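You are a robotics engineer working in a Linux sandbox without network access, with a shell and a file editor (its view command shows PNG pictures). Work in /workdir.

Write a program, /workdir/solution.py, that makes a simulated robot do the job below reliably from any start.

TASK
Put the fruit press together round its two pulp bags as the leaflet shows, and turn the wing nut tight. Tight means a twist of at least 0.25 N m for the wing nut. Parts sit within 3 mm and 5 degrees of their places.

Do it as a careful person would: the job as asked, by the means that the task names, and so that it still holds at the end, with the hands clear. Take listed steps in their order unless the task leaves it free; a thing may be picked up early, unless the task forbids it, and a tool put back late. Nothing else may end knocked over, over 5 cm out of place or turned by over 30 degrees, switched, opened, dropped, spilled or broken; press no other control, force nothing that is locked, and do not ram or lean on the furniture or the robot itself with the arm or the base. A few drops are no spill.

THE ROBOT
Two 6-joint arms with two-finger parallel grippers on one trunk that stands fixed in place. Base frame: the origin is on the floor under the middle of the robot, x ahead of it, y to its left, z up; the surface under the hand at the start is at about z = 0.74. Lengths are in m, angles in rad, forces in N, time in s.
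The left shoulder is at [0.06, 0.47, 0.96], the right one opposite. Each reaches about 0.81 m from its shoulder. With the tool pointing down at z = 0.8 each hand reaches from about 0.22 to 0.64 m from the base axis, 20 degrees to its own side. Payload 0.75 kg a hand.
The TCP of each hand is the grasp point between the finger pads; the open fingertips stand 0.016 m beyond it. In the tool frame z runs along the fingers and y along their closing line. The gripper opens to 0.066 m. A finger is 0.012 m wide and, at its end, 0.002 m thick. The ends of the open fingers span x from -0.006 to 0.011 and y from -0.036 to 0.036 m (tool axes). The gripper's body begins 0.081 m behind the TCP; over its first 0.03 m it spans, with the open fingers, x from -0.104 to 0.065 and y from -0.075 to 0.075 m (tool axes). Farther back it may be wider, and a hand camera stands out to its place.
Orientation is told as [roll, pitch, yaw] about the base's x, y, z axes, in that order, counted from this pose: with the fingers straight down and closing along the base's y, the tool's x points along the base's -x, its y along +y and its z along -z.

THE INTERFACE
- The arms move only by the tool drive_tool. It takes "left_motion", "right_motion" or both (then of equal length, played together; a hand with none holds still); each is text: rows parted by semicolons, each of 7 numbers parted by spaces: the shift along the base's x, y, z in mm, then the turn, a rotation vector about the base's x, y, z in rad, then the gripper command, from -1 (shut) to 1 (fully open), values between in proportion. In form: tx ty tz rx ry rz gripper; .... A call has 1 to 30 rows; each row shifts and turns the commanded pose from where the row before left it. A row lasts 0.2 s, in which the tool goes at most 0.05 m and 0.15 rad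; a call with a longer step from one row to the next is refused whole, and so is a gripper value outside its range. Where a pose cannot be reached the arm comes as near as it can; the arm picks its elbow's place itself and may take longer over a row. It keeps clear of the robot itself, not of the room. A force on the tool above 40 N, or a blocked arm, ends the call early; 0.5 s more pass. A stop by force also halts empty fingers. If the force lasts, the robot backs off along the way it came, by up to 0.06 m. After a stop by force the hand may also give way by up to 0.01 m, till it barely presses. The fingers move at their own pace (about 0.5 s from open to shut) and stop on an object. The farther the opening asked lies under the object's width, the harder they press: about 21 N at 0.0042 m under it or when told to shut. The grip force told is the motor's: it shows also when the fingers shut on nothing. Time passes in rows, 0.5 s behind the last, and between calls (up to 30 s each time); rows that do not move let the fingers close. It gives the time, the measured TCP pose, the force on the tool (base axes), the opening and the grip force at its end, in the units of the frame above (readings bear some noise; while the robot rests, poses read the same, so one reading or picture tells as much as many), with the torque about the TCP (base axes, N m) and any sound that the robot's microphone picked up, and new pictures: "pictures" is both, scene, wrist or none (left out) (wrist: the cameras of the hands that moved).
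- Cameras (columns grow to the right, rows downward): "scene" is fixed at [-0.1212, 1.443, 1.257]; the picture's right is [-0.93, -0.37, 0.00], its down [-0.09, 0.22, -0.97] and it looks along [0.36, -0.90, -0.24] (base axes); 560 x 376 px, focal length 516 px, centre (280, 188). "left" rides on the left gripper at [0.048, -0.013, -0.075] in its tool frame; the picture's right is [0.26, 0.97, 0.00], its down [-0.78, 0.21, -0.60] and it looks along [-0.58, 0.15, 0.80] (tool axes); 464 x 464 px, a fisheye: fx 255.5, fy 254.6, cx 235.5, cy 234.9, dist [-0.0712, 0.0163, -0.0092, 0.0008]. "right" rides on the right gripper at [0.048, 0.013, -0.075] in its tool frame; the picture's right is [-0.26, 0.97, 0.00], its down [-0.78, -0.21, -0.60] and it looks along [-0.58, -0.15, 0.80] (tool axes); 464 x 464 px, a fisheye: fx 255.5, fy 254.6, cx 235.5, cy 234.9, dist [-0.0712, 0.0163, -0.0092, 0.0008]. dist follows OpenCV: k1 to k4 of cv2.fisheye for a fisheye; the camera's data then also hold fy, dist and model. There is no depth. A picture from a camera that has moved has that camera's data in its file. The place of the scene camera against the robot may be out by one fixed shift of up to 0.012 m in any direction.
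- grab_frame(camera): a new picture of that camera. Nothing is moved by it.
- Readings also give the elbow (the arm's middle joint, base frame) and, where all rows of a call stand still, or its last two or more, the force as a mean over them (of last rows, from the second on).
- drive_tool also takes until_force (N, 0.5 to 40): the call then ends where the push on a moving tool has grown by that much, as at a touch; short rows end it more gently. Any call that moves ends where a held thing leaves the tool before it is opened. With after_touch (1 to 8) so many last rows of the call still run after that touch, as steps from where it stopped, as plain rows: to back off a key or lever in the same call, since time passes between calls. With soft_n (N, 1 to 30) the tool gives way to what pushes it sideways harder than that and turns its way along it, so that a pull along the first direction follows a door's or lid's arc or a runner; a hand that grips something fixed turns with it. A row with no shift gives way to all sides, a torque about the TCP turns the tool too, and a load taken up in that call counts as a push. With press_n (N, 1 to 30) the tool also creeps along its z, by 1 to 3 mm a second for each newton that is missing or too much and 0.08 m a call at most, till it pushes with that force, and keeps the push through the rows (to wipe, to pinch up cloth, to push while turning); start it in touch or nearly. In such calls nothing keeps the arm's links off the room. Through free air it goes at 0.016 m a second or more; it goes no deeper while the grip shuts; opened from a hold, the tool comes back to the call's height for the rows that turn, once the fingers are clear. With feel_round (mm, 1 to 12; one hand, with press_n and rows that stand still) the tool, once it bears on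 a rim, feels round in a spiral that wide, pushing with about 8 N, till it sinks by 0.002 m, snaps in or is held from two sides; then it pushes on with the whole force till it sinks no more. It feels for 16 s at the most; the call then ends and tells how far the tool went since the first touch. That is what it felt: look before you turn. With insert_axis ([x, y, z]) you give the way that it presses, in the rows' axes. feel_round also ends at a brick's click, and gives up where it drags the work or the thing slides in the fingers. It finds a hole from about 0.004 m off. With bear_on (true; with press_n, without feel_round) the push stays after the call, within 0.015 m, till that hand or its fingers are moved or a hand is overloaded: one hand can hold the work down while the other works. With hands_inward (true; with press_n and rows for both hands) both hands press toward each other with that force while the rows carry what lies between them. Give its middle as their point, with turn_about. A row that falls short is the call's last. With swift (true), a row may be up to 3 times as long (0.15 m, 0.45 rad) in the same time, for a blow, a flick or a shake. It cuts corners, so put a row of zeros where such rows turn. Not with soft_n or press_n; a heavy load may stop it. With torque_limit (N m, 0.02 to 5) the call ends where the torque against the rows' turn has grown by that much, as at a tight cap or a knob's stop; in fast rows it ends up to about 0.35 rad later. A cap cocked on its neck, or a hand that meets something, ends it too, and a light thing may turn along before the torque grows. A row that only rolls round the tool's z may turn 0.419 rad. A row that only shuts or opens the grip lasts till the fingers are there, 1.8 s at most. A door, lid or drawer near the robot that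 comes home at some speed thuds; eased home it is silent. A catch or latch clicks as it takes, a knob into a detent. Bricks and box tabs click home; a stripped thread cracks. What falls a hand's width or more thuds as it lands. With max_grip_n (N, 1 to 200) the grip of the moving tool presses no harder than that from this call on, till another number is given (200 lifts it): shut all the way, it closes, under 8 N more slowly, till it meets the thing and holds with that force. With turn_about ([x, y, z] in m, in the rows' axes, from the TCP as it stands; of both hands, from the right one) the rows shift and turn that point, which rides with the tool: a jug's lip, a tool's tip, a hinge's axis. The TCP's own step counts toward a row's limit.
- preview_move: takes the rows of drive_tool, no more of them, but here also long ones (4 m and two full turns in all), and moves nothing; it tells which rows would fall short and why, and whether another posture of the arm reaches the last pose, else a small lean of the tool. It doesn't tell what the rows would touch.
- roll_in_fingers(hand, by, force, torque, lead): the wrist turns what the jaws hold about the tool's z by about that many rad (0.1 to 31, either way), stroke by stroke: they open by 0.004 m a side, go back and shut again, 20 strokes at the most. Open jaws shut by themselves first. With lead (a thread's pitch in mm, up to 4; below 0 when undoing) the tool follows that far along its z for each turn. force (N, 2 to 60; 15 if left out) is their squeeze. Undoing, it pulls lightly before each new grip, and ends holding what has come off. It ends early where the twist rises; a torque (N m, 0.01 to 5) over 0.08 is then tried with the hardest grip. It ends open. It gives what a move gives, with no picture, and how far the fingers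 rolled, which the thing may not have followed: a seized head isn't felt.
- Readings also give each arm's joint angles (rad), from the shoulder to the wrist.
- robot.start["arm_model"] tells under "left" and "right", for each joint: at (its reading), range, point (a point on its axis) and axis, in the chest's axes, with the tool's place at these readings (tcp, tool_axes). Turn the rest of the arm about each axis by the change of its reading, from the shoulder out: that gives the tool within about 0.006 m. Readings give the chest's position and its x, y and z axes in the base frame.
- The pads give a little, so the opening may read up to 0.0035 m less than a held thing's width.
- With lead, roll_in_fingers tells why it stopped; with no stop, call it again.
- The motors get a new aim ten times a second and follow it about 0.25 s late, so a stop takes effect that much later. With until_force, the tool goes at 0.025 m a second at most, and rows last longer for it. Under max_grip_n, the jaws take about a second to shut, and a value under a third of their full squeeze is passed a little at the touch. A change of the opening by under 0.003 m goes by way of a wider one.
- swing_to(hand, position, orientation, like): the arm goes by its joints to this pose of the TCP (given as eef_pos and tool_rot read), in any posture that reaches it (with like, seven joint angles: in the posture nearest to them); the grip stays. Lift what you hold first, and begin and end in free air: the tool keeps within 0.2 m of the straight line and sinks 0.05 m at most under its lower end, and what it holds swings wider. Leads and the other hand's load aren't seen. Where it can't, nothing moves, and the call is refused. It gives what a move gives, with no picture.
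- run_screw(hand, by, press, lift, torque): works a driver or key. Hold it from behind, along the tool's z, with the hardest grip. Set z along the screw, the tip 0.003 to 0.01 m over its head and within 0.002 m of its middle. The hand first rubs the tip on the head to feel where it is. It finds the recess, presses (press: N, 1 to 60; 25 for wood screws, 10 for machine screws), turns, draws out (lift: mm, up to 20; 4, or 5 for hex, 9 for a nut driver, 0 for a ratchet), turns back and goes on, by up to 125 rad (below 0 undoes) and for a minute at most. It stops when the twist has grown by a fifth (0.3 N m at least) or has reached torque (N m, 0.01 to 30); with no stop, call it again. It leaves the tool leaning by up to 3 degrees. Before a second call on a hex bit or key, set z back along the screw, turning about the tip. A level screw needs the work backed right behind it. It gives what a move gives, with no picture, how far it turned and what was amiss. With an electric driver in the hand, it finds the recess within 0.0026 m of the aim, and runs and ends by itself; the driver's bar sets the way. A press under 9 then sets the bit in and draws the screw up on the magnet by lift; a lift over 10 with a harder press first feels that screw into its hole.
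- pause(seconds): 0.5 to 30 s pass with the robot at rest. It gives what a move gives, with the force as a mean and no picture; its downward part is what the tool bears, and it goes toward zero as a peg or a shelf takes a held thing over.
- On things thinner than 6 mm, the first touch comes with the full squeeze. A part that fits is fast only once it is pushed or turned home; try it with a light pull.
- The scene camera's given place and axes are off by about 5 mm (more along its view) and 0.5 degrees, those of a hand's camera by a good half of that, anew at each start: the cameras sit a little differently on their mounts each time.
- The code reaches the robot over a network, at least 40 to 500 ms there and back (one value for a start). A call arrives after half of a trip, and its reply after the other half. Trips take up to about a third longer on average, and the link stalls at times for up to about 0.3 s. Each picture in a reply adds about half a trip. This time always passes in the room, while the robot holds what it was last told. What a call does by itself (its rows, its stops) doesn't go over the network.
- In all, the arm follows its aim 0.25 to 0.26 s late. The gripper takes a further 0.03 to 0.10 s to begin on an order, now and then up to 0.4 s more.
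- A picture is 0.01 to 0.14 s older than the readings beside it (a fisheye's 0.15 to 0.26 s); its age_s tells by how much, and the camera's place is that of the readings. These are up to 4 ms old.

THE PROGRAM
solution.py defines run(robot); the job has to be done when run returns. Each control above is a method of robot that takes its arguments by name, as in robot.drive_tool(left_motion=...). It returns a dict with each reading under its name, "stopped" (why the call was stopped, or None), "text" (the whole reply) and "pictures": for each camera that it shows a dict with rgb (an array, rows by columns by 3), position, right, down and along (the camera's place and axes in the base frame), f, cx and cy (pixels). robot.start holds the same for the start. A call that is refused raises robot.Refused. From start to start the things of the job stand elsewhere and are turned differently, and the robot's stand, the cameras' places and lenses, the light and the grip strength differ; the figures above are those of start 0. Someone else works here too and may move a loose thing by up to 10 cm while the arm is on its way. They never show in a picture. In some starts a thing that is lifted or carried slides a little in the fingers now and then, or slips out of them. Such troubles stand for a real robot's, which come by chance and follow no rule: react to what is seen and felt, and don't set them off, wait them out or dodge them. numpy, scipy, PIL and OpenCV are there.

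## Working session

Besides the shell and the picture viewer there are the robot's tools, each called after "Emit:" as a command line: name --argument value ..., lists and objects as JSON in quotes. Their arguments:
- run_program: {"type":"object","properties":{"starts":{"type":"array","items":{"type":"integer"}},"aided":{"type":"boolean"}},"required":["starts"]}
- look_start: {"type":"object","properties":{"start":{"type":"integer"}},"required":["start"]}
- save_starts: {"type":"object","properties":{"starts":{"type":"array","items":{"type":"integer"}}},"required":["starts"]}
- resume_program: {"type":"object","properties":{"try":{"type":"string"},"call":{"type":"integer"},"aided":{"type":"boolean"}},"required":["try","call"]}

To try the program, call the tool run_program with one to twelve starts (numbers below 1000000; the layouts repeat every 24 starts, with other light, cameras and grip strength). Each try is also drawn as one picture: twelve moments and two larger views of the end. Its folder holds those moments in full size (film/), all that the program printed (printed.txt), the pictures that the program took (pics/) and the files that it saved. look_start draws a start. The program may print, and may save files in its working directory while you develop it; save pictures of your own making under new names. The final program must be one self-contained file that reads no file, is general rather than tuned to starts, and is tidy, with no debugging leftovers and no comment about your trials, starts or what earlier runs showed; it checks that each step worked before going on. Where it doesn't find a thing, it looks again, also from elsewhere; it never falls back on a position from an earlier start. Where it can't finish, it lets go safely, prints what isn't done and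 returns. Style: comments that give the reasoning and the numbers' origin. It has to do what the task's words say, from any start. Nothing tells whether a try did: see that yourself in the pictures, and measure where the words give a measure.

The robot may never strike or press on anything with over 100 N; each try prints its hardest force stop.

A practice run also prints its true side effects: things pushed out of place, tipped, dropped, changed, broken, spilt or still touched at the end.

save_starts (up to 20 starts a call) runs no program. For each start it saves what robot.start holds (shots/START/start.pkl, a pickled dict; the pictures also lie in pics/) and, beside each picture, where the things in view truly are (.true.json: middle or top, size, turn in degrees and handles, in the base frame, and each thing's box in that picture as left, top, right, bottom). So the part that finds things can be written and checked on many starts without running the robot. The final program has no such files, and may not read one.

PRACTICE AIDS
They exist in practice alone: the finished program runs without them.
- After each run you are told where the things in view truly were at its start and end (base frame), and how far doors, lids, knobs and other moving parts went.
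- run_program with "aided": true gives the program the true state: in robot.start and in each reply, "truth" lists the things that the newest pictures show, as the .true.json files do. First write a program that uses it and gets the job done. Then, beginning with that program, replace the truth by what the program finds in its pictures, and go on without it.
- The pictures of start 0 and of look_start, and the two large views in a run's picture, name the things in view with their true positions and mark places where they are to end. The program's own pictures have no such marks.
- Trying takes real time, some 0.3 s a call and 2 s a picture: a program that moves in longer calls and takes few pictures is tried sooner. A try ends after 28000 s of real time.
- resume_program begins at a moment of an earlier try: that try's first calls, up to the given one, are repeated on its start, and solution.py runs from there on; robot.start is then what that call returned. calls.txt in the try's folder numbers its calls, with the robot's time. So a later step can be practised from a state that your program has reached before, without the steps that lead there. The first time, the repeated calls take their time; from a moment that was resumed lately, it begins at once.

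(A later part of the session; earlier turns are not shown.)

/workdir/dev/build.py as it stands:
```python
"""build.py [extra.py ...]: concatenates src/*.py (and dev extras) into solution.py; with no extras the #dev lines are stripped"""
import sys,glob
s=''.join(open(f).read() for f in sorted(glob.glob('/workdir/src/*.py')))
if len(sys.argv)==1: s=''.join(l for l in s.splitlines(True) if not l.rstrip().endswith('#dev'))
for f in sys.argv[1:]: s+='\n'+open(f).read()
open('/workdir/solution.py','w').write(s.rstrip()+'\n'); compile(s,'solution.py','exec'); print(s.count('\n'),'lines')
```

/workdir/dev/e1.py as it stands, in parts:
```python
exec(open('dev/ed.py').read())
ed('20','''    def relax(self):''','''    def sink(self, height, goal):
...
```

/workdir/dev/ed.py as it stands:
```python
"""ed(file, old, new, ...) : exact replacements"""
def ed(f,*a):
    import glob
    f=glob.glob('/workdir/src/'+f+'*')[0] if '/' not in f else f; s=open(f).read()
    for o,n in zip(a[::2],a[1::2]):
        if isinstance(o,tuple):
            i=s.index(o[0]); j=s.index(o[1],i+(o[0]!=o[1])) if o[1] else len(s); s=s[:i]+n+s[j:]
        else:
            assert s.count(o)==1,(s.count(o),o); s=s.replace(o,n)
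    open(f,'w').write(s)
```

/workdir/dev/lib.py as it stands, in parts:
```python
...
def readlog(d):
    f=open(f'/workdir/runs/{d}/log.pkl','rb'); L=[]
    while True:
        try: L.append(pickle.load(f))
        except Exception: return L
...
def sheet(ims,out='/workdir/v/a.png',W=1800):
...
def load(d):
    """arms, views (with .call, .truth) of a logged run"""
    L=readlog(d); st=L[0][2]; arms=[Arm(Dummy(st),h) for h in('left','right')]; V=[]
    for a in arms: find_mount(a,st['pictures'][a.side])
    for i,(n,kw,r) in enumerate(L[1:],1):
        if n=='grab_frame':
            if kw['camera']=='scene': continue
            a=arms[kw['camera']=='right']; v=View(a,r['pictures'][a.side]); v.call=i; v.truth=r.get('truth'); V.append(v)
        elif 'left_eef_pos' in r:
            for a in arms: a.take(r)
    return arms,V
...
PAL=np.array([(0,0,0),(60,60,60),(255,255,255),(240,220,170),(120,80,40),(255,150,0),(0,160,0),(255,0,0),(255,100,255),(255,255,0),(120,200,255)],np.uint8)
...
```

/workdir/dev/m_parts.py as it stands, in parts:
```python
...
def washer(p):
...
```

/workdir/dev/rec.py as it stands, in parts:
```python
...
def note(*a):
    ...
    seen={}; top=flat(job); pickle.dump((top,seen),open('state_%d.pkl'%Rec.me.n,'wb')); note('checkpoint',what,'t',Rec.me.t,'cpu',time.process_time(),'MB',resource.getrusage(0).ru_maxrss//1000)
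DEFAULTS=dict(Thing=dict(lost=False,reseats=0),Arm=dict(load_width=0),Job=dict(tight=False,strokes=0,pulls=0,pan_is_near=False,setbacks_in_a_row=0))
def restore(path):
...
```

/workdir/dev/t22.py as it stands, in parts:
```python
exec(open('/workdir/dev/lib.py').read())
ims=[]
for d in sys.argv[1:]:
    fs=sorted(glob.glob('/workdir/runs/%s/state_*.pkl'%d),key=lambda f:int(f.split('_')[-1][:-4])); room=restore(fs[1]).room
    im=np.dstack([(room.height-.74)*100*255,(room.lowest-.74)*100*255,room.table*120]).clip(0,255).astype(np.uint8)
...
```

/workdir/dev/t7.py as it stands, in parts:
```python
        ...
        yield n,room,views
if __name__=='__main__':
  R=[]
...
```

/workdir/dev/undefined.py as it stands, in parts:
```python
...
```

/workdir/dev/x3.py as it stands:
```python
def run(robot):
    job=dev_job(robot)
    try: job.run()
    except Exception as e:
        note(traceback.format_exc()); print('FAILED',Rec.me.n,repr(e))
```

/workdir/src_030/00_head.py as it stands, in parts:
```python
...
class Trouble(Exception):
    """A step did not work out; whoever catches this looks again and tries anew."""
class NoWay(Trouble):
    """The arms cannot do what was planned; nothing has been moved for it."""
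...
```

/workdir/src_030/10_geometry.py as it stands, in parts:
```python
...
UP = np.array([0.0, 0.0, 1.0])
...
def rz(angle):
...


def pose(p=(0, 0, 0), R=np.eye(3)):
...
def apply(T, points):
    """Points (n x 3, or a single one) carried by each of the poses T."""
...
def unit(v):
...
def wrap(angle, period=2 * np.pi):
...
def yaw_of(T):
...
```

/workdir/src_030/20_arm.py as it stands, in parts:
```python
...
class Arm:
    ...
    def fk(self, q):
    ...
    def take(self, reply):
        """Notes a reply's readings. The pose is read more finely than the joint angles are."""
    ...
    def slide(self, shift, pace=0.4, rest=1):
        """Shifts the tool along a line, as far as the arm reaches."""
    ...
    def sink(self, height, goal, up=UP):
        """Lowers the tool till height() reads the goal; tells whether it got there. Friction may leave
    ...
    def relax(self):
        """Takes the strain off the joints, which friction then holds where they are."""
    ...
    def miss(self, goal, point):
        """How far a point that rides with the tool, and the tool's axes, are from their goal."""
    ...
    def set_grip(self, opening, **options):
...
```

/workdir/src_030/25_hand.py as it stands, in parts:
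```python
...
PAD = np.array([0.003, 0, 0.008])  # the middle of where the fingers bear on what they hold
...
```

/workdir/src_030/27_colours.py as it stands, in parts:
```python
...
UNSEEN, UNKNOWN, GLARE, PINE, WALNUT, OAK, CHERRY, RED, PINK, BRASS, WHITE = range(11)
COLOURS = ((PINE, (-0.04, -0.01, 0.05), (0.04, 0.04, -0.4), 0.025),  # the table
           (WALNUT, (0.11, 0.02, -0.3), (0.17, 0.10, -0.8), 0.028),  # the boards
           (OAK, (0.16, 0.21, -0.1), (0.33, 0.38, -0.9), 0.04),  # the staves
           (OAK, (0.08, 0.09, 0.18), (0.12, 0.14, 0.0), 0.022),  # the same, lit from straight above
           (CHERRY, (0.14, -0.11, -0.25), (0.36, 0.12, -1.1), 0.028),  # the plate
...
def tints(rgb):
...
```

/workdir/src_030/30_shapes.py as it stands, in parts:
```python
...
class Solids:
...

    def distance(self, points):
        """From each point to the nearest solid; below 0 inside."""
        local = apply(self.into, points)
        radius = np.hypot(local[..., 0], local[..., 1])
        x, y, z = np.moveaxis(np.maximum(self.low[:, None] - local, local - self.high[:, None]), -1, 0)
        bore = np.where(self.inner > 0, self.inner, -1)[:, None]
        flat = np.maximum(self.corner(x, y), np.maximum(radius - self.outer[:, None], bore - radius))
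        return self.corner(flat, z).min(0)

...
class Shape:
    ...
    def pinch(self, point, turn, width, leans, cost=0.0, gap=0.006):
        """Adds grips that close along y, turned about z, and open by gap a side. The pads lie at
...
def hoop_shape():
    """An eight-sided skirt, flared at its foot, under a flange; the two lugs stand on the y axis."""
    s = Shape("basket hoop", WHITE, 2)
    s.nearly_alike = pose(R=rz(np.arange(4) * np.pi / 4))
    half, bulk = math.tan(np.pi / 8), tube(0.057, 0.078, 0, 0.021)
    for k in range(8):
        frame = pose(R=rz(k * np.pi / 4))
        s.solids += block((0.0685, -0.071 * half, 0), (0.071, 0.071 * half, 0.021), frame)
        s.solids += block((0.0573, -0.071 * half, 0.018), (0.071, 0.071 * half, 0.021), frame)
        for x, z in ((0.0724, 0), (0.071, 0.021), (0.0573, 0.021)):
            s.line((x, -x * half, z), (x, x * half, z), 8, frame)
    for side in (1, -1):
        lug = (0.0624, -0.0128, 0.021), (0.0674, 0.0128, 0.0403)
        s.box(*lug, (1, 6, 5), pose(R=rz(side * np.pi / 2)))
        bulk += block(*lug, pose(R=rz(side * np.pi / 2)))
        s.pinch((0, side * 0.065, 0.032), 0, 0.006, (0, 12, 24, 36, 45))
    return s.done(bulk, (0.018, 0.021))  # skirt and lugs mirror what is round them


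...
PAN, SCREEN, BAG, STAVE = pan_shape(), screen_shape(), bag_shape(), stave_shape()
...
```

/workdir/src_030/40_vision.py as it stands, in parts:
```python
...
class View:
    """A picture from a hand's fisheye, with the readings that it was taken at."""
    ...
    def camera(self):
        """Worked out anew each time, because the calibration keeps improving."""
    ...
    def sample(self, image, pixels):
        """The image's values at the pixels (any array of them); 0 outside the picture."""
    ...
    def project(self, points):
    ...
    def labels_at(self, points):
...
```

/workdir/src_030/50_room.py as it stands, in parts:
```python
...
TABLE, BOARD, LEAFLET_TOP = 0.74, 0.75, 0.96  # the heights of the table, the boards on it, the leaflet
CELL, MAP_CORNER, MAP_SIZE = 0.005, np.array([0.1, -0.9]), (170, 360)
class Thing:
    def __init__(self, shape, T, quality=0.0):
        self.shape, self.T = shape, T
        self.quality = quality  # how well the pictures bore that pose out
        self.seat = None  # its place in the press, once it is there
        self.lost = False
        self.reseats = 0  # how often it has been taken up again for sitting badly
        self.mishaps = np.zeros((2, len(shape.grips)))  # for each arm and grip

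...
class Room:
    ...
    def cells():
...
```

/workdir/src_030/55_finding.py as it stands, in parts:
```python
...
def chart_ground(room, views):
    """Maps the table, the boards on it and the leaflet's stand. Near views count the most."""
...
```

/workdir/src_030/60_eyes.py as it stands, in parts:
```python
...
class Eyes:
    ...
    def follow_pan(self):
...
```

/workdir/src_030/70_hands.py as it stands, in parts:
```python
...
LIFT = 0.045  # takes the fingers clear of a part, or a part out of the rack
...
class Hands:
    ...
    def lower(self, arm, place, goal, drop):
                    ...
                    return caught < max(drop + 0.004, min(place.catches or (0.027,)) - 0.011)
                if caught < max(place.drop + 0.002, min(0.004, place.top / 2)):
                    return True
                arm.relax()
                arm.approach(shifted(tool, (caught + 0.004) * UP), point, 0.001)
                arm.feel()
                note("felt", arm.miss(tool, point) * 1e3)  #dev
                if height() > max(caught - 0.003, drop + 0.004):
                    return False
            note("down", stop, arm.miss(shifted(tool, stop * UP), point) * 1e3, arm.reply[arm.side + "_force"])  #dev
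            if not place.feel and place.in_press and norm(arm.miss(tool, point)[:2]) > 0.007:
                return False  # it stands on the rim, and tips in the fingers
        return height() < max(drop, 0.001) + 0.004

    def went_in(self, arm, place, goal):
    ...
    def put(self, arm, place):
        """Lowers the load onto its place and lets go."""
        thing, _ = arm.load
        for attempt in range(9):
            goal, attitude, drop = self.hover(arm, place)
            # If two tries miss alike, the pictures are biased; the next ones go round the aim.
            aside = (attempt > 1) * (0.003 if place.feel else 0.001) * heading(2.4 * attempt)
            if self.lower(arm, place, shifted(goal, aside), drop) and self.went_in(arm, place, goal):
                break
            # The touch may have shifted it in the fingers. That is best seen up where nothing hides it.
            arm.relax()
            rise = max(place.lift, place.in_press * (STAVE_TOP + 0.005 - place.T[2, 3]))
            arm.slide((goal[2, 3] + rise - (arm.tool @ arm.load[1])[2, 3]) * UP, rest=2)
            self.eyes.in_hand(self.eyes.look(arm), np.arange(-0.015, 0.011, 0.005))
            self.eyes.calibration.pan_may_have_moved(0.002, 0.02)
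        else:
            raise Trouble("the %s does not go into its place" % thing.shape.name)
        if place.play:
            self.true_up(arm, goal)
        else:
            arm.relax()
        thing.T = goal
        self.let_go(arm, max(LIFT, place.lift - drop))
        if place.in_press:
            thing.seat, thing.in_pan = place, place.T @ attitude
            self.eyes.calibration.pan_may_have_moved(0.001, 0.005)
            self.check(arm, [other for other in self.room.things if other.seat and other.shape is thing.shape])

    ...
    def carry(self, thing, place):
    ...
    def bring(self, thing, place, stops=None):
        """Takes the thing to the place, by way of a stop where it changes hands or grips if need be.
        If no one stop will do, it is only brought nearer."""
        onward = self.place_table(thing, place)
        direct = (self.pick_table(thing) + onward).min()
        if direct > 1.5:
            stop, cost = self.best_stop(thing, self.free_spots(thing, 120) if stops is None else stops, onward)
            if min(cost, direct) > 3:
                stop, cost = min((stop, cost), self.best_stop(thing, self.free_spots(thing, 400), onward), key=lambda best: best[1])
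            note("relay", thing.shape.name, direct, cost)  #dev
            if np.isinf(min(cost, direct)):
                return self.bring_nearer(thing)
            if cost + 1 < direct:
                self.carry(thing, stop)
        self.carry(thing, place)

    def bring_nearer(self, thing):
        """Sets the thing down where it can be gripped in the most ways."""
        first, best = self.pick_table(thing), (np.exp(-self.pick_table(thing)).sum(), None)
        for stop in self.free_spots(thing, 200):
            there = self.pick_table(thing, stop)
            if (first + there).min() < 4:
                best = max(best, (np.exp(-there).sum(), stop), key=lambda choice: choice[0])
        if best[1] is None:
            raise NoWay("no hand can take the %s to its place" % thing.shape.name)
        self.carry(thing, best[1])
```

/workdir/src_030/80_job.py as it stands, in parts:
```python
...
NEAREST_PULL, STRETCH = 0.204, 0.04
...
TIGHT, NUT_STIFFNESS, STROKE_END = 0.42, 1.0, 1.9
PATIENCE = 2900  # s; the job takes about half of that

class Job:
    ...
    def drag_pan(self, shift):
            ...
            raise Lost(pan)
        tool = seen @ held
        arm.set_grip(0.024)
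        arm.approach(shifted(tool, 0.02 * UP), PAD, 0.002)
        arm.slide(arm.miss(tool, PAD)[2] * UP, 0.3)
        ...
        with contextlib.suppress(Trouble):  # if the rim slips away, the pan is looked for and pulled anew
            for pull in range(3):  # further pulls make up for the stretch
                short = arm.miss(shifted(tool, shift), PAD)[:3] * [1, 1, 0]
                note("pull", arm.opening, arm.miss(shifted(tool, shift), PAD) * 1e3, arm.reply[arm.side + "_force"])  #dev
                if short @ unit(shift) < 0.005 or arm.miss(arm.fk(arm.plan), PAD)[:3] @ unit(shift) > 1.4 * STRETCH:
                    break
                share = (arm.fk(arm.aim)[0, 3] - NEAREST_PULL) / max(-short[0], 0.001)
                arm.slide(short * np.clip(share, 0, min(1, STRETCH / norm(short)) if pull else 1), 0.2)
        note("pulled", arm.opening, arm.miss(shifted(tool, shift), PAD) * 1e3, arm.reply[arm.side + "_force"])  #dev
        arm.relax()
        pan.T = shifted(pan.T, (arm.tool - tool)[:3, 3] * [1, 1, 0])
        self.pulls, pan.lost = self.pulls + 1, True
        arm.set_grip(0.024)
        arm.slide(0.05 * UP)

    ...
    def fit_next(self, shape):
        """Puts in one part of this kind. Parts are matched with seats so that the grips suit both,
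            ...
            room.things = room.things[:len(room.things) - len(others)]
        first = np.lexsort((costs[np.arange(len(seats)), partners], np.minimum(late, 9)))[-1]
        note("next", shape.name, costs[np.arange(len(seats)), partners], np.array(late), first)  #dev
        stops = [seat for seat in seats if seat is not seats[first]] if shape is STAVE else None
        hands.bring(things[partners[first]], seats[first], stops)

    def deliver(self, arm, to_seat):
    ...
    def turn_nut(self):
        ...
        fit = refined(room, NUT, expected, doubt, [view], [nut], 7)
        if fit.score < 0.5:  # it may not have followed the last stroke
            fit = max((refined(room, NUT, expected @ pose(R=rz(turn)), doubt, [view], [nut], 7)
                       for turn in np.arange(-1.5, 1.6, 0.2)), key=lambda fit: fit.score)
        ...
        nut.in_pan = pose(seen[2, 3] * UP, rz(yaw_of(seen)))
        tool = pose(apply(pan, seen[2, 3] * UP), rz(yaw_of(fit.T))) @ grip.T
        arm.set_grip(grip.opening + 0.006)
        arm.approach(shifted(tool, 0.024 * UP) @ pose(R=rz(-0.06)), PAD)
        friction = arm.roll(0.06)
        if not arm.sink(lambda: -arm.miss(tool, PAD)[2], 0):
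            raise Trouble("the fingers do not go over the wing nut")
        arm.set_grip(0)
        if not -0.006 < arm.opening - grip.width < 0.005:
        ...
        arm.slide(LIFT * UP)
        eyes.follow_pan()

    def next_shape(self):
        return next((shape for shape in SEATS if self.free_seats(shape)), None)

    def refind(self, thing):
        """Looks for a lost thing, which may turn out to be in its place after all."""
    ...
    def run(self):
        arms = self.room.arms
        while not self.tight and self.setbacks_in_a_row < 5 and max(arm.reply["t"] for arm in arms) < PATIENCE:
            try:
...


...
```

```bash
cd /workdir; grep -n "def table_tint" -A14 src/*.py | cut -d- -f3-; sed -n 130,150p dev/lib.py; cat > dev/t23.py <<'E'
exec(open('/workdir/dev/lib.py').read())
def first_views(d):
    fs=sorted(glob.glob('/workdir/runs/%s/state_*.pkl'%d),key=lambda f:int(f.split('_')[-1][:-4])); job=restore(fs[1]); n=int(fs[1].split('_')[-1][:-4])
    f=open(f'/workdir/runs/{d}/log.pkl','rb'); arms={a.side:a for a in job.room.arms}; V=[]
    for k in range(min(n,70)+1):
        nm,kw,r=pickle.load(f)
        if nm=='grab_frame': V.append(View(arms[kw['camera']],r['pictures'][kw['camera']]))
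        elif 'left_eef_pos' in r:
            for a in arms.values(): a.take(r)
    return job,V
if __name__=='__main__':
  ims=[]
  for d in sys.argv[1:]:
    job,views=first_views(d); room=job.room; cells=room.cells(); points=np.c_[cells,np.full(len(cells),TABLE+.003)]
    votes=np.zeros((WHITE+1,len(cells))); tint=0
    for view in views:
        labels, weight = view.labels_at(points), norm(points - view.camera[:3, 3], axis=1) ** -4
        votes[labels,np.arange(len(cells))]+=weight; tint=tint+(weight*(labels!=UNSEEN))[:,None]*(tints(view.sample(view.image,view.project(points)))-view.arm.table_tint)
    seen=votes[1:].sum(0)+1e-9; tint=(tint/seen[:,None]).reshape(*MAP_SIZE,3)
    a=PAL[votes[1:].argmax(0)+1].reshape(*MAP_SIZE,3); b=np.repeat((255+tint[...,2:]*200).clip(0,255).astype(np.uint8),3,2); c=np.repeat((100+tint[...,:1]*700).clip(0,255).astype(np.uint8),3,2)
    print(d,[x.table_tint for x in room.arms])
    for y in(-.3,-.2,.35): print(y,[tint[int((x-.1)/CELL),int((y+.9)/CELL)].round(2) for x in(.4,.45,.5)])
    ims+=[cv2.resize(i[::-1,::-1][:,40:-40],None,fx=2,fy=2,interpolation=0) for i in(a,b,c)]
  sheet(ims)
E
python dev/t23.py 030_start1020 030_start1017 030_start1023
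```

```text
src/55_finding.py:6:def table_tint(views):
    """The commonest tint near that of pale wood, where the views show the table's plane."""
    points = np.c_[RANDOM.uniform(*WORK_AREA, (5000, 2)), np.full(5000, TABLE)]
    pixels = [view.project(points) for view in views]
    colours = np.vstack([view.sample(view.image, at[view.shows(at)]) for view, at in zip(views, pixels)])
    seen, tint = tints(colours[colours.max(1) < 248]), np.array([0.15, 0.25, 5.4])
    for width in (0.1, 0.06, 0.04, 0.03, 0.03):
        tint = np.average(seen, 0, np.exp(-0.5 * (((seen - tint) / [width, width, 0.12]) ** 2).sum(1)) + 1e-9)
    return np.float32(tint)


def agreement(material, points, views):
    """How well the views agree that the points, along the last axis but one, are of the material:
    from 1 down to -1. Bare ground speaks against it; another part may merely stand in front."""
    worth, telling = np.full(WHITE + 1, -0.3), np.ones(WHITE + 1)
        nm,kw,r=L[k-first]
        if nm=='grab_frame': v=View(arms[kw['camera']],r['pictures'][kw['camera']]); v.call=k; v.truth=r.get('truth'); views.append(v)
        else:
            for s,a in arms.items():
                if s+'_motion' in kw or kw.get('hand')==s: a.take(r)
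    return job,views
030_start1020 [array([0.1231, 0.2686, 5.391 ], dtype=float32), array([0.1897, 0.265 , 5.3741], dtype=float32)]
-0.3 [array([ 0.06,  0.  , -0.05]), array([ 0.06,  0.03, -0.02]), array([ 0.06,  0.03, -0.05])]
-0.2 [array([ 0.07,  0.01, -0.07]), array([ 0.07,  0.01, -0.06]), array([ 0.07,  0.03, -0.07])]
0.35 [array([ 0.11,  0.04, -0.14]), array([ 0.12,  0.04, -0.2 ]), array([ 0.12,  0.06, -0.22])]
030_start1017 [array([0.1933, 0.3653, 5.3441], dtype=float32), array([0.1777, 0.3034, 5.2107], dtype=float32)]
-0.3 [array([ 0.1 , -0.  , -0.32]), array([ 0.12,  0.04, -0.3 ]), array([ 0.13,  0.05, -0.28])]
-0.2 [array([-0.13, -0.24,  0.05]), array([-0.07, -0.19, -0.13]), array([ 0.11,  0.03, -0.28])]
0.35 [array([ 0.12,  0.04, -0.29]), array([ 0.13,  0.01, -0.34]), array([ 0.14,  0.02, -0.34])]
030_start1023 [array([0.1749, 0.3172, 5.3632], dtype=float32), array([0.2145, 0.3321, 5.3113], dtype=float32)]
-0.3 [array([ 0.11,  0.03, -0.29]), array([ 0.11,  0.06, -0.26]), array([-0.01, -0.11, -0.28])]
-0.2 [array([-0.14, -0.25,  0.02]), array([-0.11, -0.21, -0.07]), array([ 0.1 ,  0.04, -0.25])]
0.35 [array([ 0.36, -0.05, -0.45]), array([ 0.13,  0.05, -0.31]), array([ 0.14,  0.06, -0.33])]
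```

View /workdir/v/a.png

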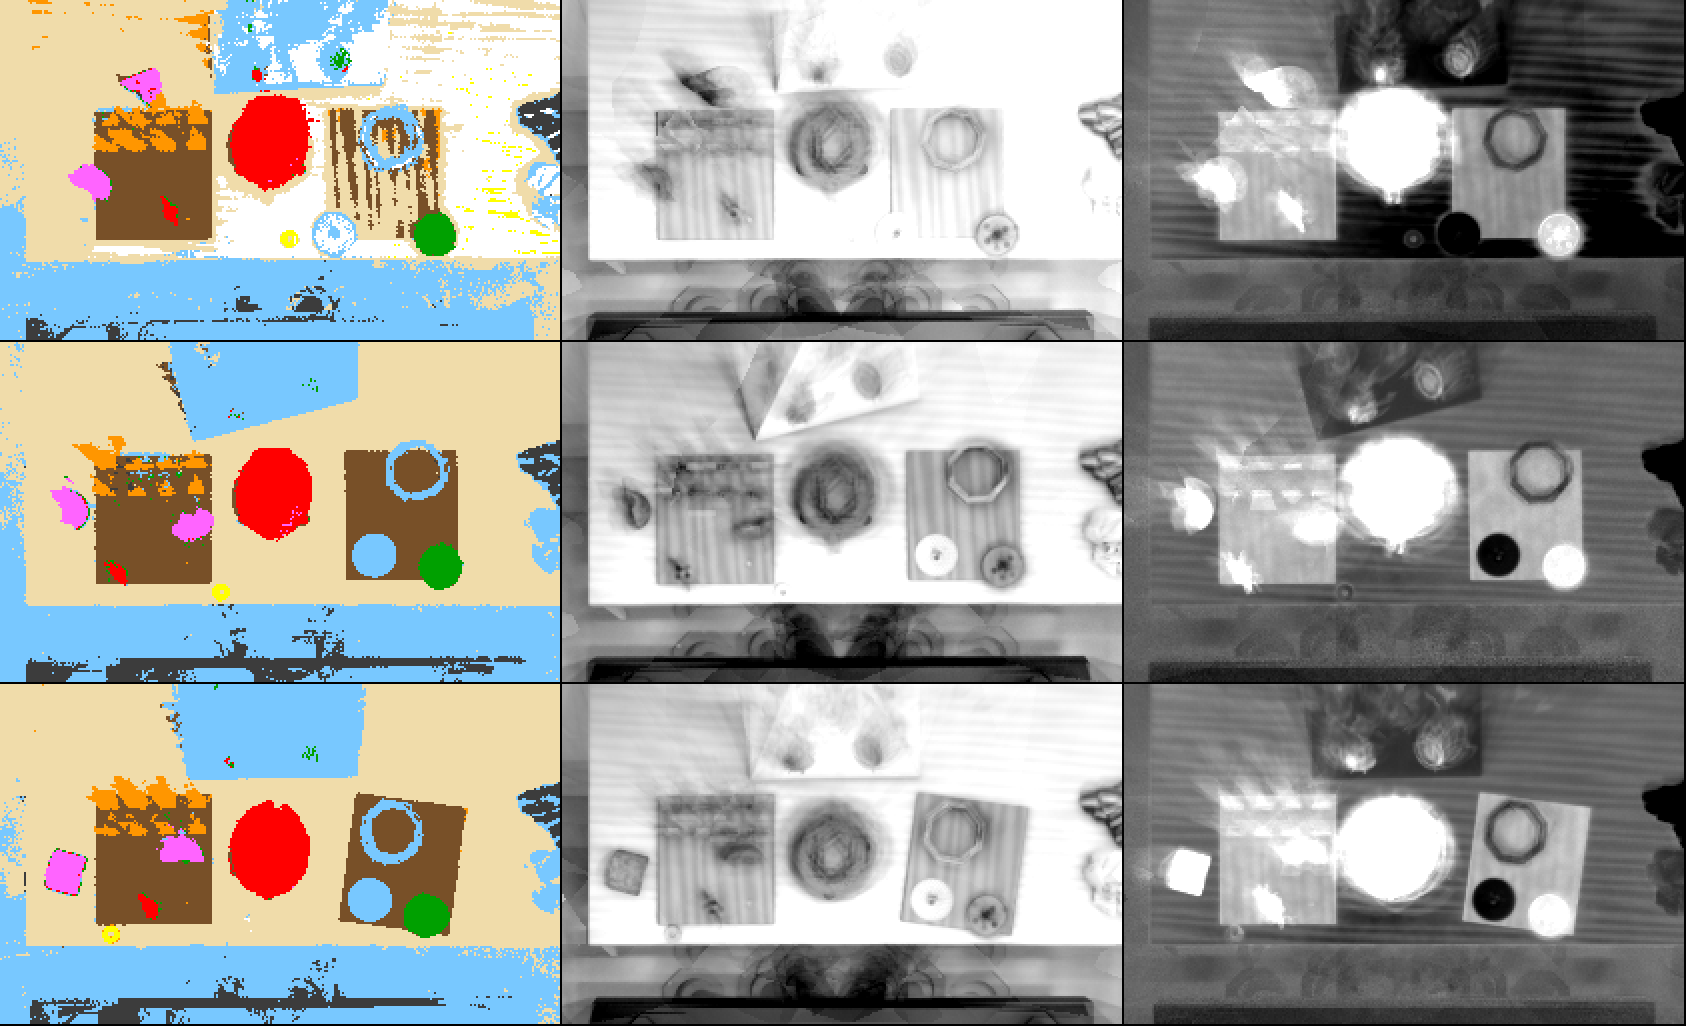

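```bash
cd /workdir; python - <<'E'
exec(open('dev/ed.py').read())
ed('27','''  # the boards
''','''  # the boards
           (WALNUT, (0.07, 0.01, -0.03), (0.11, 0.02, -0.3), 0.025),  # the same, overexposed
''')
E
cat > dev/t24.py <<'E'
exec(open('/workdir/dev/t23.py').read().split("if __name__")[0])
ims=[]
for d in sys.argv[1:]:
    job,views=first_views(d); room=job.room; old=room.board.copy(); chart_ground(room,views); print(d,(old^room.board).sum(),room.board.sum())
    im=np.dstack([(room.height-.74)*100*255,(room.lowest-.74)*100*255,room.table*120]).clip(0,255).astype(np.uint8)
    im=cv2.resize(im[::-1,::-1][:,40:-40],None,fx=1.2,fy=1.2,interpolation=0); cv2.putText(im,d[-4:],(2,12),0,.45,(255,255,0)); ims.append(im)
sheet(ims)
E
python dev/t24.py $(cd runs; ls -d 030_* 028_*) | tr '\n' ';'; echo; for r in 1022 1017 1015 1014 1023; do echo == $r; grep -B7 -A1 "TROUBLE" runs/030_start$r/notes.txt | grep -v " miss \| pan \|checkp" | cut -c1-120 | head -34; done
```

```text
028_start280 59 7601;028_start281 34 7482;028_start282 93 7642;028_start283 116 7692;028_start285 94 7578;028_start286 31 7842;028_start287 120 7569;028_start290 65 7658;028_start291 133 8189;028_start301 124 7657;030_start1014 59 7534;030_start1015 0 7478;030_start1016 60 7711;030_start1017 308 7698;030_start1018 0 7419;030_start1019 125 7661;030_start1020 4432 7348;030_start1021 0 7549;030_start1022 30 7720;030_start1023 0 7923;
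== 1022
470 pick basket hoop right 21 0.55 0.723 172 [-0.9 0.9 2.0 -2.0 -7.6 2.3]
475 down [-0.0 -0.1 2.9 -12.4 10.8 2.9]
476 down [2.0 0.4 1.3 -9.3 1.2 2.4]
477 shut 0.0121 0.006 [1.2 0.2 1.9 -8.4 3.0 0.5]
477 TROUBLE the basket hoop was missed by the fingers
--
487 next basket hoop [0.458] [0.458] 0
490 pick basket hoop right 24 0.497 0.663 158 [-0.1 0.3 0.2 2.5 -8.9 11.3]
494 down [-0.8 -1.1 -2.0 -5.4 8.3 -2.8]
495 down [0.1 0.5 1.6 2.3 3.2 0.5]
496 shut 0.0121 0.006 [-0.5 0.1 1.9 -1.2 5.1 -0.5]
496 TROUBLE the basket hoop was missed by the fingers
--
506 next basket hoop [0.474] [0.474] 0
508 pick basket hoop right 21 0.548 0.727 172 [-1.0 0.6 1.4 1.9 1.2 -7.0]
511 down [-0.2 1.6 0.1 2.8 6.8 1.6]
512 down [0.5 1.8 1.4 4.9 2.5 1.8]
513 shut 0.0121 0.006 [0.8 1.5 1.8 3.9 0.7 3.7]
513 TROUBLE the basket hoop was missed by the fingers
== 1017
486 next basket hoop [0.275] [0.275] 0
489 pick basket hoop right 21 0.528 0.726 152 [-0.1 0.6 0.7 13.8 -18.0 12.7]
493 down [0.8 0.5 2.3 3.9 -3.9 -0.0]
494 down [1.0 0.2 0.7 -0.2 -4.3 4.2]
495 shut 0.012 0.006 [0.0 0.2 0.6 5.0 2.2 3.2]
495 TROUBLE the basket hoop was missed by the fingers
== 1015
71 stock (( hoop 0.503)) ()
71 target [-0.140 -0.025 0.000] 0.303 0.6 0.507 0.055
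74 pick thrust washer right 1 0 0.266 69 [-1.1 0.3 0.0 -0.3 -2.2 -0.2]
74 TROUBLE the thrust washer is not where it was
--
83 target [-0.140 -0.025 0.000] 0.303 0.6 0.507 0.055
85 pick thrust washer right 2 0.503 0.928 69 [-0.7 -0.5 0.1 3.7 -6.8 -0.4]
88 down [1.2 0.3 0.3 2.0 -1.4 1.5]
89 down [0.680 0.034 -0.137 0.942 0.486 0.286]
90 shut 0 0.042 [0.4 -0.1 -0.1 2.1 2.1 0.3]
90 TROUBLE the thrust washer was missed by the fingers
--
608 pick pressing plate right 3 0.662 0.897 142 [-0.1 0.9 -0.5 4.1 0.7 -0.6]
612 down [-0.8 -0.6 0.4 1.4 -7.4 -0.3]
613 down [-1.3 -1.4 0.6 -2.9 -8.0 -1.0]
614 shut 0.0392 0.04 [-1.2 -1.4 0.9 -3.0 -8.0 -1.1]
615 stopped stopped in row 7 (right hand): the held thing left the tool; the commanded pose is now the measured one 0
615 TROUBLE the pressing plate slipped out of the fingers
== 1014
530 next stave [0.849] [0.849] 0
532 pick stave left 6 0.599 0.838 90 [-2.1 1.5 -0.1 -0.2 14.5 -2.3]
535 down [0.4 0.8 0.4 -3.0 -8.3 -2.5]
536 down [-0.1 1.1 -1.2 -3.3 -4.5 -1.6]
537 shut 0.008 0.009 [-0.1 1.2 -1.0 -3.3 -2.4 3.6]
539 held  0.853 0.814 86 -2.6 [1.2 -1.0 1.3 9.9 -8.3 5.6]
539 TROUBLE no room to put the stave down
--
652 down [-1.6 -0.5 -0.2 -5.7 3.5 -1.8]
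653 down [-1.7 -0.8 0.1 -6.9 4.7 -5.2]
654 shut 0.041 0.042 [-2.5 -0.5 0.2 -2.7 3.4 4.1]
656 held SLID 0.422 0.918 57 32.1 [-0.5 -0.2 -1.6 -6.3 -210.7 3.5]
656 TROUBLE no room to put the thrust washer down
== 1023
211 down [-1.5 -0.6 2.7 11.6 -12.6 0.6]
213 push 2.5 1.4 (9.5 6.8 -5.0)
213 down [-1.6 -2.1 1.3 8.4 -9.6 -4.6]
214 shut 0.0468 0.046 [-2.1 -1.0 -0.8 12.1 -7.5 -6.6]
215 scooped 0.0415 0.214
216 held  0.721 0.738 98 0.6 [1.8 1.4 1.0 -7.9 10.0 13.1]
216 TROUBLE no room to put the pulp bag down
--
228 push 3.2 2.8 (-4.8 1.5 7.9)
228 down -0.002 [-2.8 -1.0 -2.8 -4.4 8.7 4.7] (-4.8 1.5 7.9)
231 next pulp bag [0.783] [0.783] 0
234 pick pulp bag left 9 0.135 0.205 96 [-3.0 7.0 0.0 1.1 1.0 34.5]
234 TROUBLE the pulp bag is not where it was
--
882 stroke 0.12 0.0315 [0.010 0.020 0.031 0.021 0.040 0.041 -0.000 0.040 0.030]
887 nut 0.556 0.862 112 [0.7 -0.8 181.9] 0.0185
893 TROUBLE the fingers have missed the wing nut's hub
898 nut 0.488 0.837 112 [0.7 -0.9 182.0] 0.0427
908 stopped stopped in row 5 (left hand): the force on the tool passed its limit at 45 N (the readings are from after th
908 TROUBLE the left arm stopped (stopped in row 5 (left hand): the force on the tool passed its limit at 45 N (the read
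914 nut 0.274 0.542 111 [0.5 -1.3 182.6] 0.0937
925 push 23.5 23.4 (-3.7 -0.5 19.3)
925 TROUBLE the fingers do not go over the wing nut
--
930 nut 0.269 0.558 111 [0.4 -1.3 182.7] 0.041
938 push 18.4 15.9 (1.0 -1.8 15.6)
939 push 15.9 15.4 (1.3 0.3 17.3)
939 TROUBLE the fingers do not go over the wing nut
944 nut 0.267 0.571 111 [0.8 -0.7 181.6] 0.0296
953 push 21.3 13.6 (1.7 -2.5 14.5)
954 push 13.6 13.2 (1.8 -2.8 16.7)
954 TROUBLE the fingers do not go over the wing nut
```

View /workdir/v/a.png

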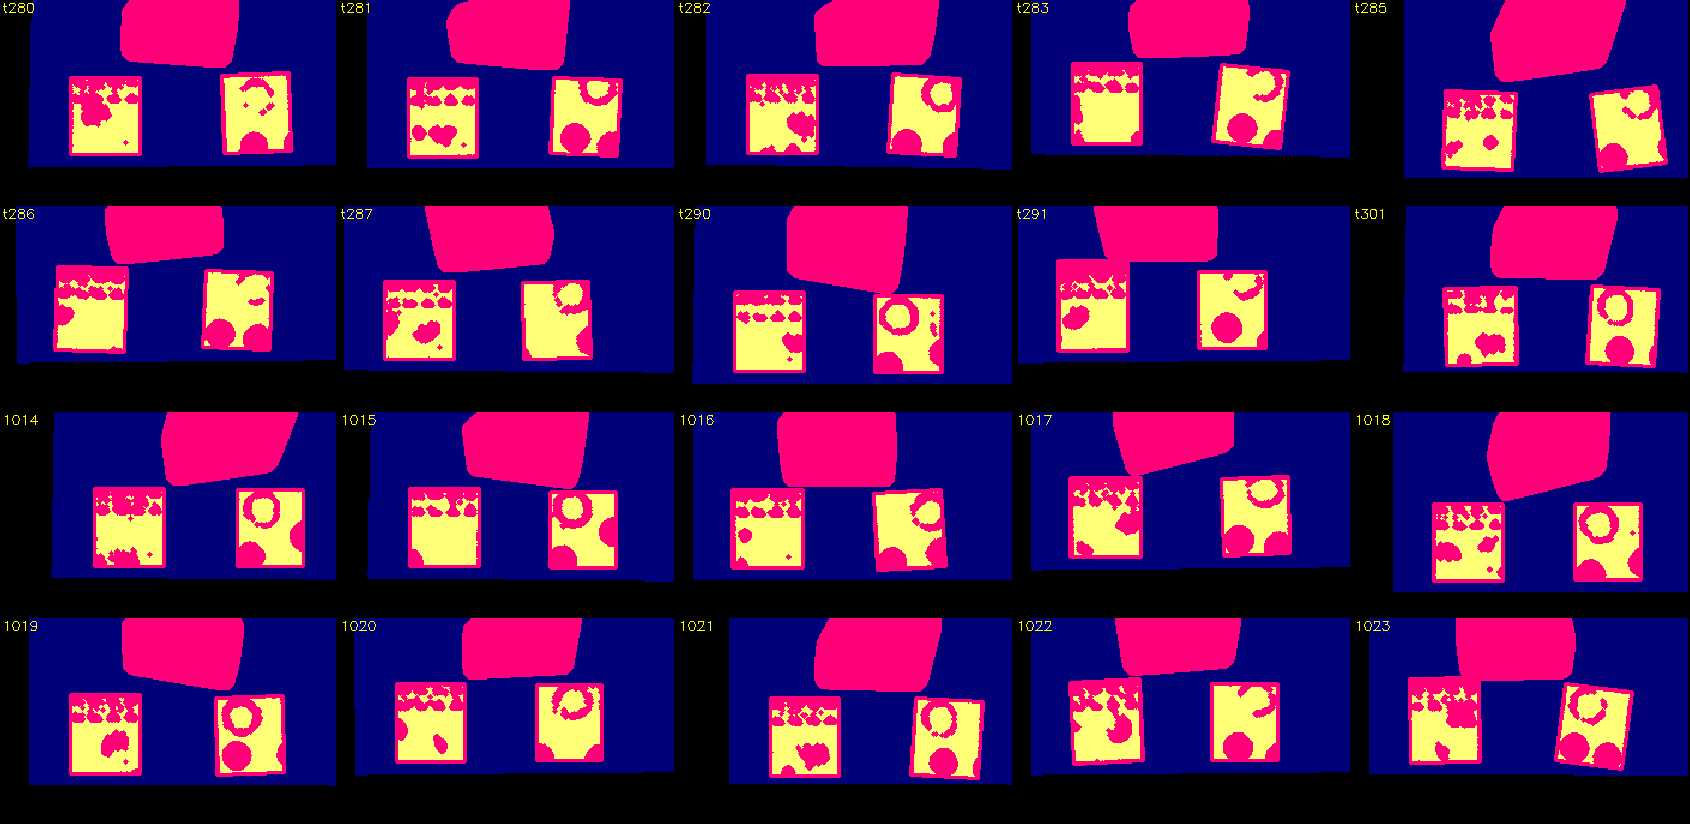

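```bash
cd /workdir; cat src/00_head.py; python - <<'E'
exec(open('dev/ed.py').read())
ed('30','s.pinch((0, side * 0.065, 0.032)','s.pinch((0, side * 0.065, 0.0345)')
ed('80','''        if fit.score < 0.5:  # it may not have followed the last stroke
''','''        if fit.score < 0.7:  # it may not have followed the last stroke; the hub alone scores 0.55
''','''        tool = pose(apply(pan, seen[2, 3] * UP), rz(yaw_of(fit.T))) @ grip.T
''','''        eyes.follow_pan()
        if abs(wrap(yaw_of(fit.T) - yaw_of(expected))) > 0.25:
            return  # the hand first has to go round above the wings
        # The hub is taken 3 mm higher than for carrying, so that the fingertips stay off the washer.
        tool = pose(apply(pan, (seen[2, 3] + 0.003) * UP), rz(yaw_of(fit.T))) @ grip.T
''','''        if not arm.sink(lambda: -arm.miss(tool, PAD)[2], 0):
            raise Trouble("the fingers do not go over the wing nut")
''','''        if not all(arm.sink(lambda: -arm.miss(tool, PAD)[2], stop) for stop in (0.008, 0)):
            raise Trouble("the fingers do not go over the wing nut")
''','''        arm.relax()
        arm.set_grip(grip.opening + 0.006)
        arm.slide(LIFT * UP)
        eyes.follow_pan()
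''','''        eyes.follow_pan()
        arm.relax()
        arm.set_grip(grip.opening + 0.006)
        arm.slide(LIFT * UP)
''','''            for pull in range(3):  # further pulls make up for the stretch
''','''            # Further short pulls make up for the stretch; they end well before the stop at 40 N.
            for longest in (norm(shift), *[0.015] * 5):
''','''                if short @ unit(shift) < 0.005 or arm.miss(arm.fk(arm.plan), PAD)[:3] @ unit(shift) > 1.4 * STRETCH:
                    break
                share = (arm.fk(arm.aim)[0, 3] - NEAREST_PULL) / max(-short[0], 0.001)
                arm.slide(short * np.clip(share, 0, min(1, STRETCH / norm(short)) if pull else 1), 0.2)
''','''                share = min(1, longest / norm(short), (arm.fk(arm.aim)[0, 3] - NEAREST_PULL) / max(-short[0], 0.001))
                if share * short @ unit(shift) < 0.005 or norm(arm.reply[arm.side + "_force"]) > 31:
                    break
                arm.slide(share * short, 0.2)
''','''        first = np.lexsort((costs[np.arange(len(seats)), partners], np.minimum(late, 9)))[-1]
        note("next", shape.name, costs[np.arange(len(seats)), partners], np.array(late), first)  #dev
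        stops = [seat for seat in seats if seat is not seats[first]] if shape is STAVE else None
        hands.bring(things[partners[first]], seats[first], stops)
''','''        order = np.lexsort((costs[np.arange(len(seats)), partners], np.minimum(late, 9)))[::-1]
        note("next", shape.name, costs[np.arange(len(seats)), partners], np.array(late), order[0])  #dev
        for first in order:
            stops = [seat for seat in seats if seat is not seats[first]] if shape is STAVE else None
            if hands.bring(things[partners[first]], seats[first], stops):
                return
        if not any(hands.bring_nearer(thing) for thing in things):
            raise NoWay("no hand can take the %s to its place" % shape.name)
''','PATIENCE = 2900  # s; the job takes about half of that','PATIENCE = 4000  # s; the job takes about 1500 s','self.setbacks_in_a_row < 5 and','self.setbacks_in_a_row < 7 and')
ed('70','''        If no one stop will do, it is only brought nearer."""''','''        Tells whether there is such a way."""''','''                return self.bring_nearer(thing)
            if cost + 1 < direct:
                self.carry(thing, stop)
        self.carry(thing, place)
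''','''                return False
            if cost + 1 < direct:
                self.carry(thing, stop)
        self.carry(thing, place)
        return True
''','''        """Sets the thing down where it can be gripped in the most ways."""''','''        """Sets the thing down where it can be gripped in more ways, and tells whether there is such a spot."""''','''        if best[1] is None:
            raise NoWay("no hand can take the %s to its place" % thing.shape.name)
        self.carry(thing, best[1])
''','''        if best[1]:
            self.carry(thing, best[1])
        return bool(best[1])
''','''            raise Trouble("the %s does not go into its place" % thing.shape.name)
''','''            raise Trouble("the %s does not go into its place" % thing.shape.name)
        # Pictures tell the load's height to 3 mm, and a board is 10 mm thick; on its edge a bag would topple.
        if not place.in_press and (arm.tool @ arm.load[1] - goal)[2, 3] > drop + 0.006 and thing.bumps < 2:
            thing.bumps += 1
            self.room.mark_uneven(apply(goal, thing.shape.middle))
            raise Trouble("the ground under the %s is not level" % thing.shape.name)
''')
ed('50','''        self.mishaps =''','''        self.bumps = 0  # how often it has met the ground higher up than expected
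        self.mishaps =''','''    def distance(self, points''','''    def mark_uneven(self, point):
        near = (norm(self.cells() - point[:2], axis=1) < 0.06).reshape(MAP_SIZE)
        self.height, self.lowest = np.maximum(self.height, near * BOARD), np.where(near, TABLE, self.lowest)

    def distance(self, points''')
E
sed -i 's/Thing=dict(lost=False,reseats=0)/Thing=dict(lost=False,reseats=0,bumps=0)/' dev/rec.py; grep -n "def wrap" -A3 src/10_geometry.py; dev/n.sh 030_start1023 214 260 "down|push|check"
```

```text
"""Puts the fruit press together as its leaflet shows and turns the wing nut tight."""
import contextlib
import copy
import functools
import itertools
import math
from typing import NamedTuple

import cv2
import numpy as np
from numpy.linalg import norm
from scipy import ndimage
from scipy.linalg import block_diag
from scipy.optimize import linear_sum_assignment
from scipy.sparse.csgraph import dijkstra
from scipy.spatial.transform import Rotation


class Trouble(Exception):
    """A step did not work out; whoever catches this looks again and tries anew."""


class NoWay(Trouble):
    """The arms cannot do what was planned; nothing has been moved for it."""


class Lost(Trouble):
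    """A thing is not where it was thought to be; it will be looked for round its last pose."""

    def __init__(self, thing, how="is not where it was"):
        super().__init__("the %s %s" % (thing.shape.name, how))
        thing.lost, thing.seat = True, None


79:def wrap(angle, period=2 * np.pi):
80-    return (angle + period / 2) % period - period / 2
81-
82-
214 shut 0.0468 0.046 [-2.1 -1.0 -0.8 12.1 -7.5 -6.6]
215 scooped 0.0415 0.214
216 held  0.721 0.738 98 0.6 [1.8 1.4 1.0 -7.9 10.0 13.1]
218 put pulp bag left False 0 0
221 held  0.826 0.86 98 4.4 [-0.1 -0.8 -0.5 18.7 -3.9 13.7]
231 next pulp bag [0.783] [0.783] 0
234 pick pulp bag left 9 0.135 0.205 96 [-3.0 7.0 0.0 1.1 1.0 34.5]
234 TROUBLE the pulp bag is not where it was
243 refound pulp bag 0.79 [-0.012 0.011 0.029] 0.00879
243 next pulp bag [1.1] [1.1] 0
245 pick pulp bag left 9 0.523 0.721 96 [0.4 -1.3 0.2 -6.9 -4.7 -0.8]
251 shut 0.0467 0.047 [-1.0 -0.3 -0.4 -2.4 3.2 6.0]
253 held  0.747 0.744 88 0.1 [-0.1 -0.3 -1.0 -11.6 -0.7 -13.8]
253 put pulp bag left True 0.871 0.028
257 held  0.746 0.764 88 0.7 [0.7 -0.0 -0.7 -3.9 5.0 -4.8]
259 aside [-0.6 -0.4 -28.6 -6.0 -3.3 -5.3]
```

```bash
cd /workdir; python dev/build.py dev/rec.py dev/x3.py; python dev/undefined.py; python - <<'E'
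exec(open('/workdir/dev/lib.py').read())
job=restore('/workdir/runs/030_start1021/state_119.pkl'); H=job.hands; room=job.room
H.carry=lambda t,p: print('carry',t.middle,p.in_press,p.T[:3,3])
job.fit_next(BAG)
room.mark_uneven(np.array([.4,-.1,.74])); print(np.unique(room.height,return_counts=True))
E
df -h /workdir | tail -1; du -sh runs
```

```text
2368 lines
undefined set()
unused ['__add__', '__getattr__']
next pulp bag [5.0 0.5] [inf 1.2] 0
relay pulp bag inf inf
carry [0.3708 0.1266 0.7883] True [-0.0018  0.      0.048 ]
(array([0.74, 0.75, 0.96]), array([46824,  8480,  5896]))
/dev/vda        252G   13G   69G  16% /
11G	runs
```

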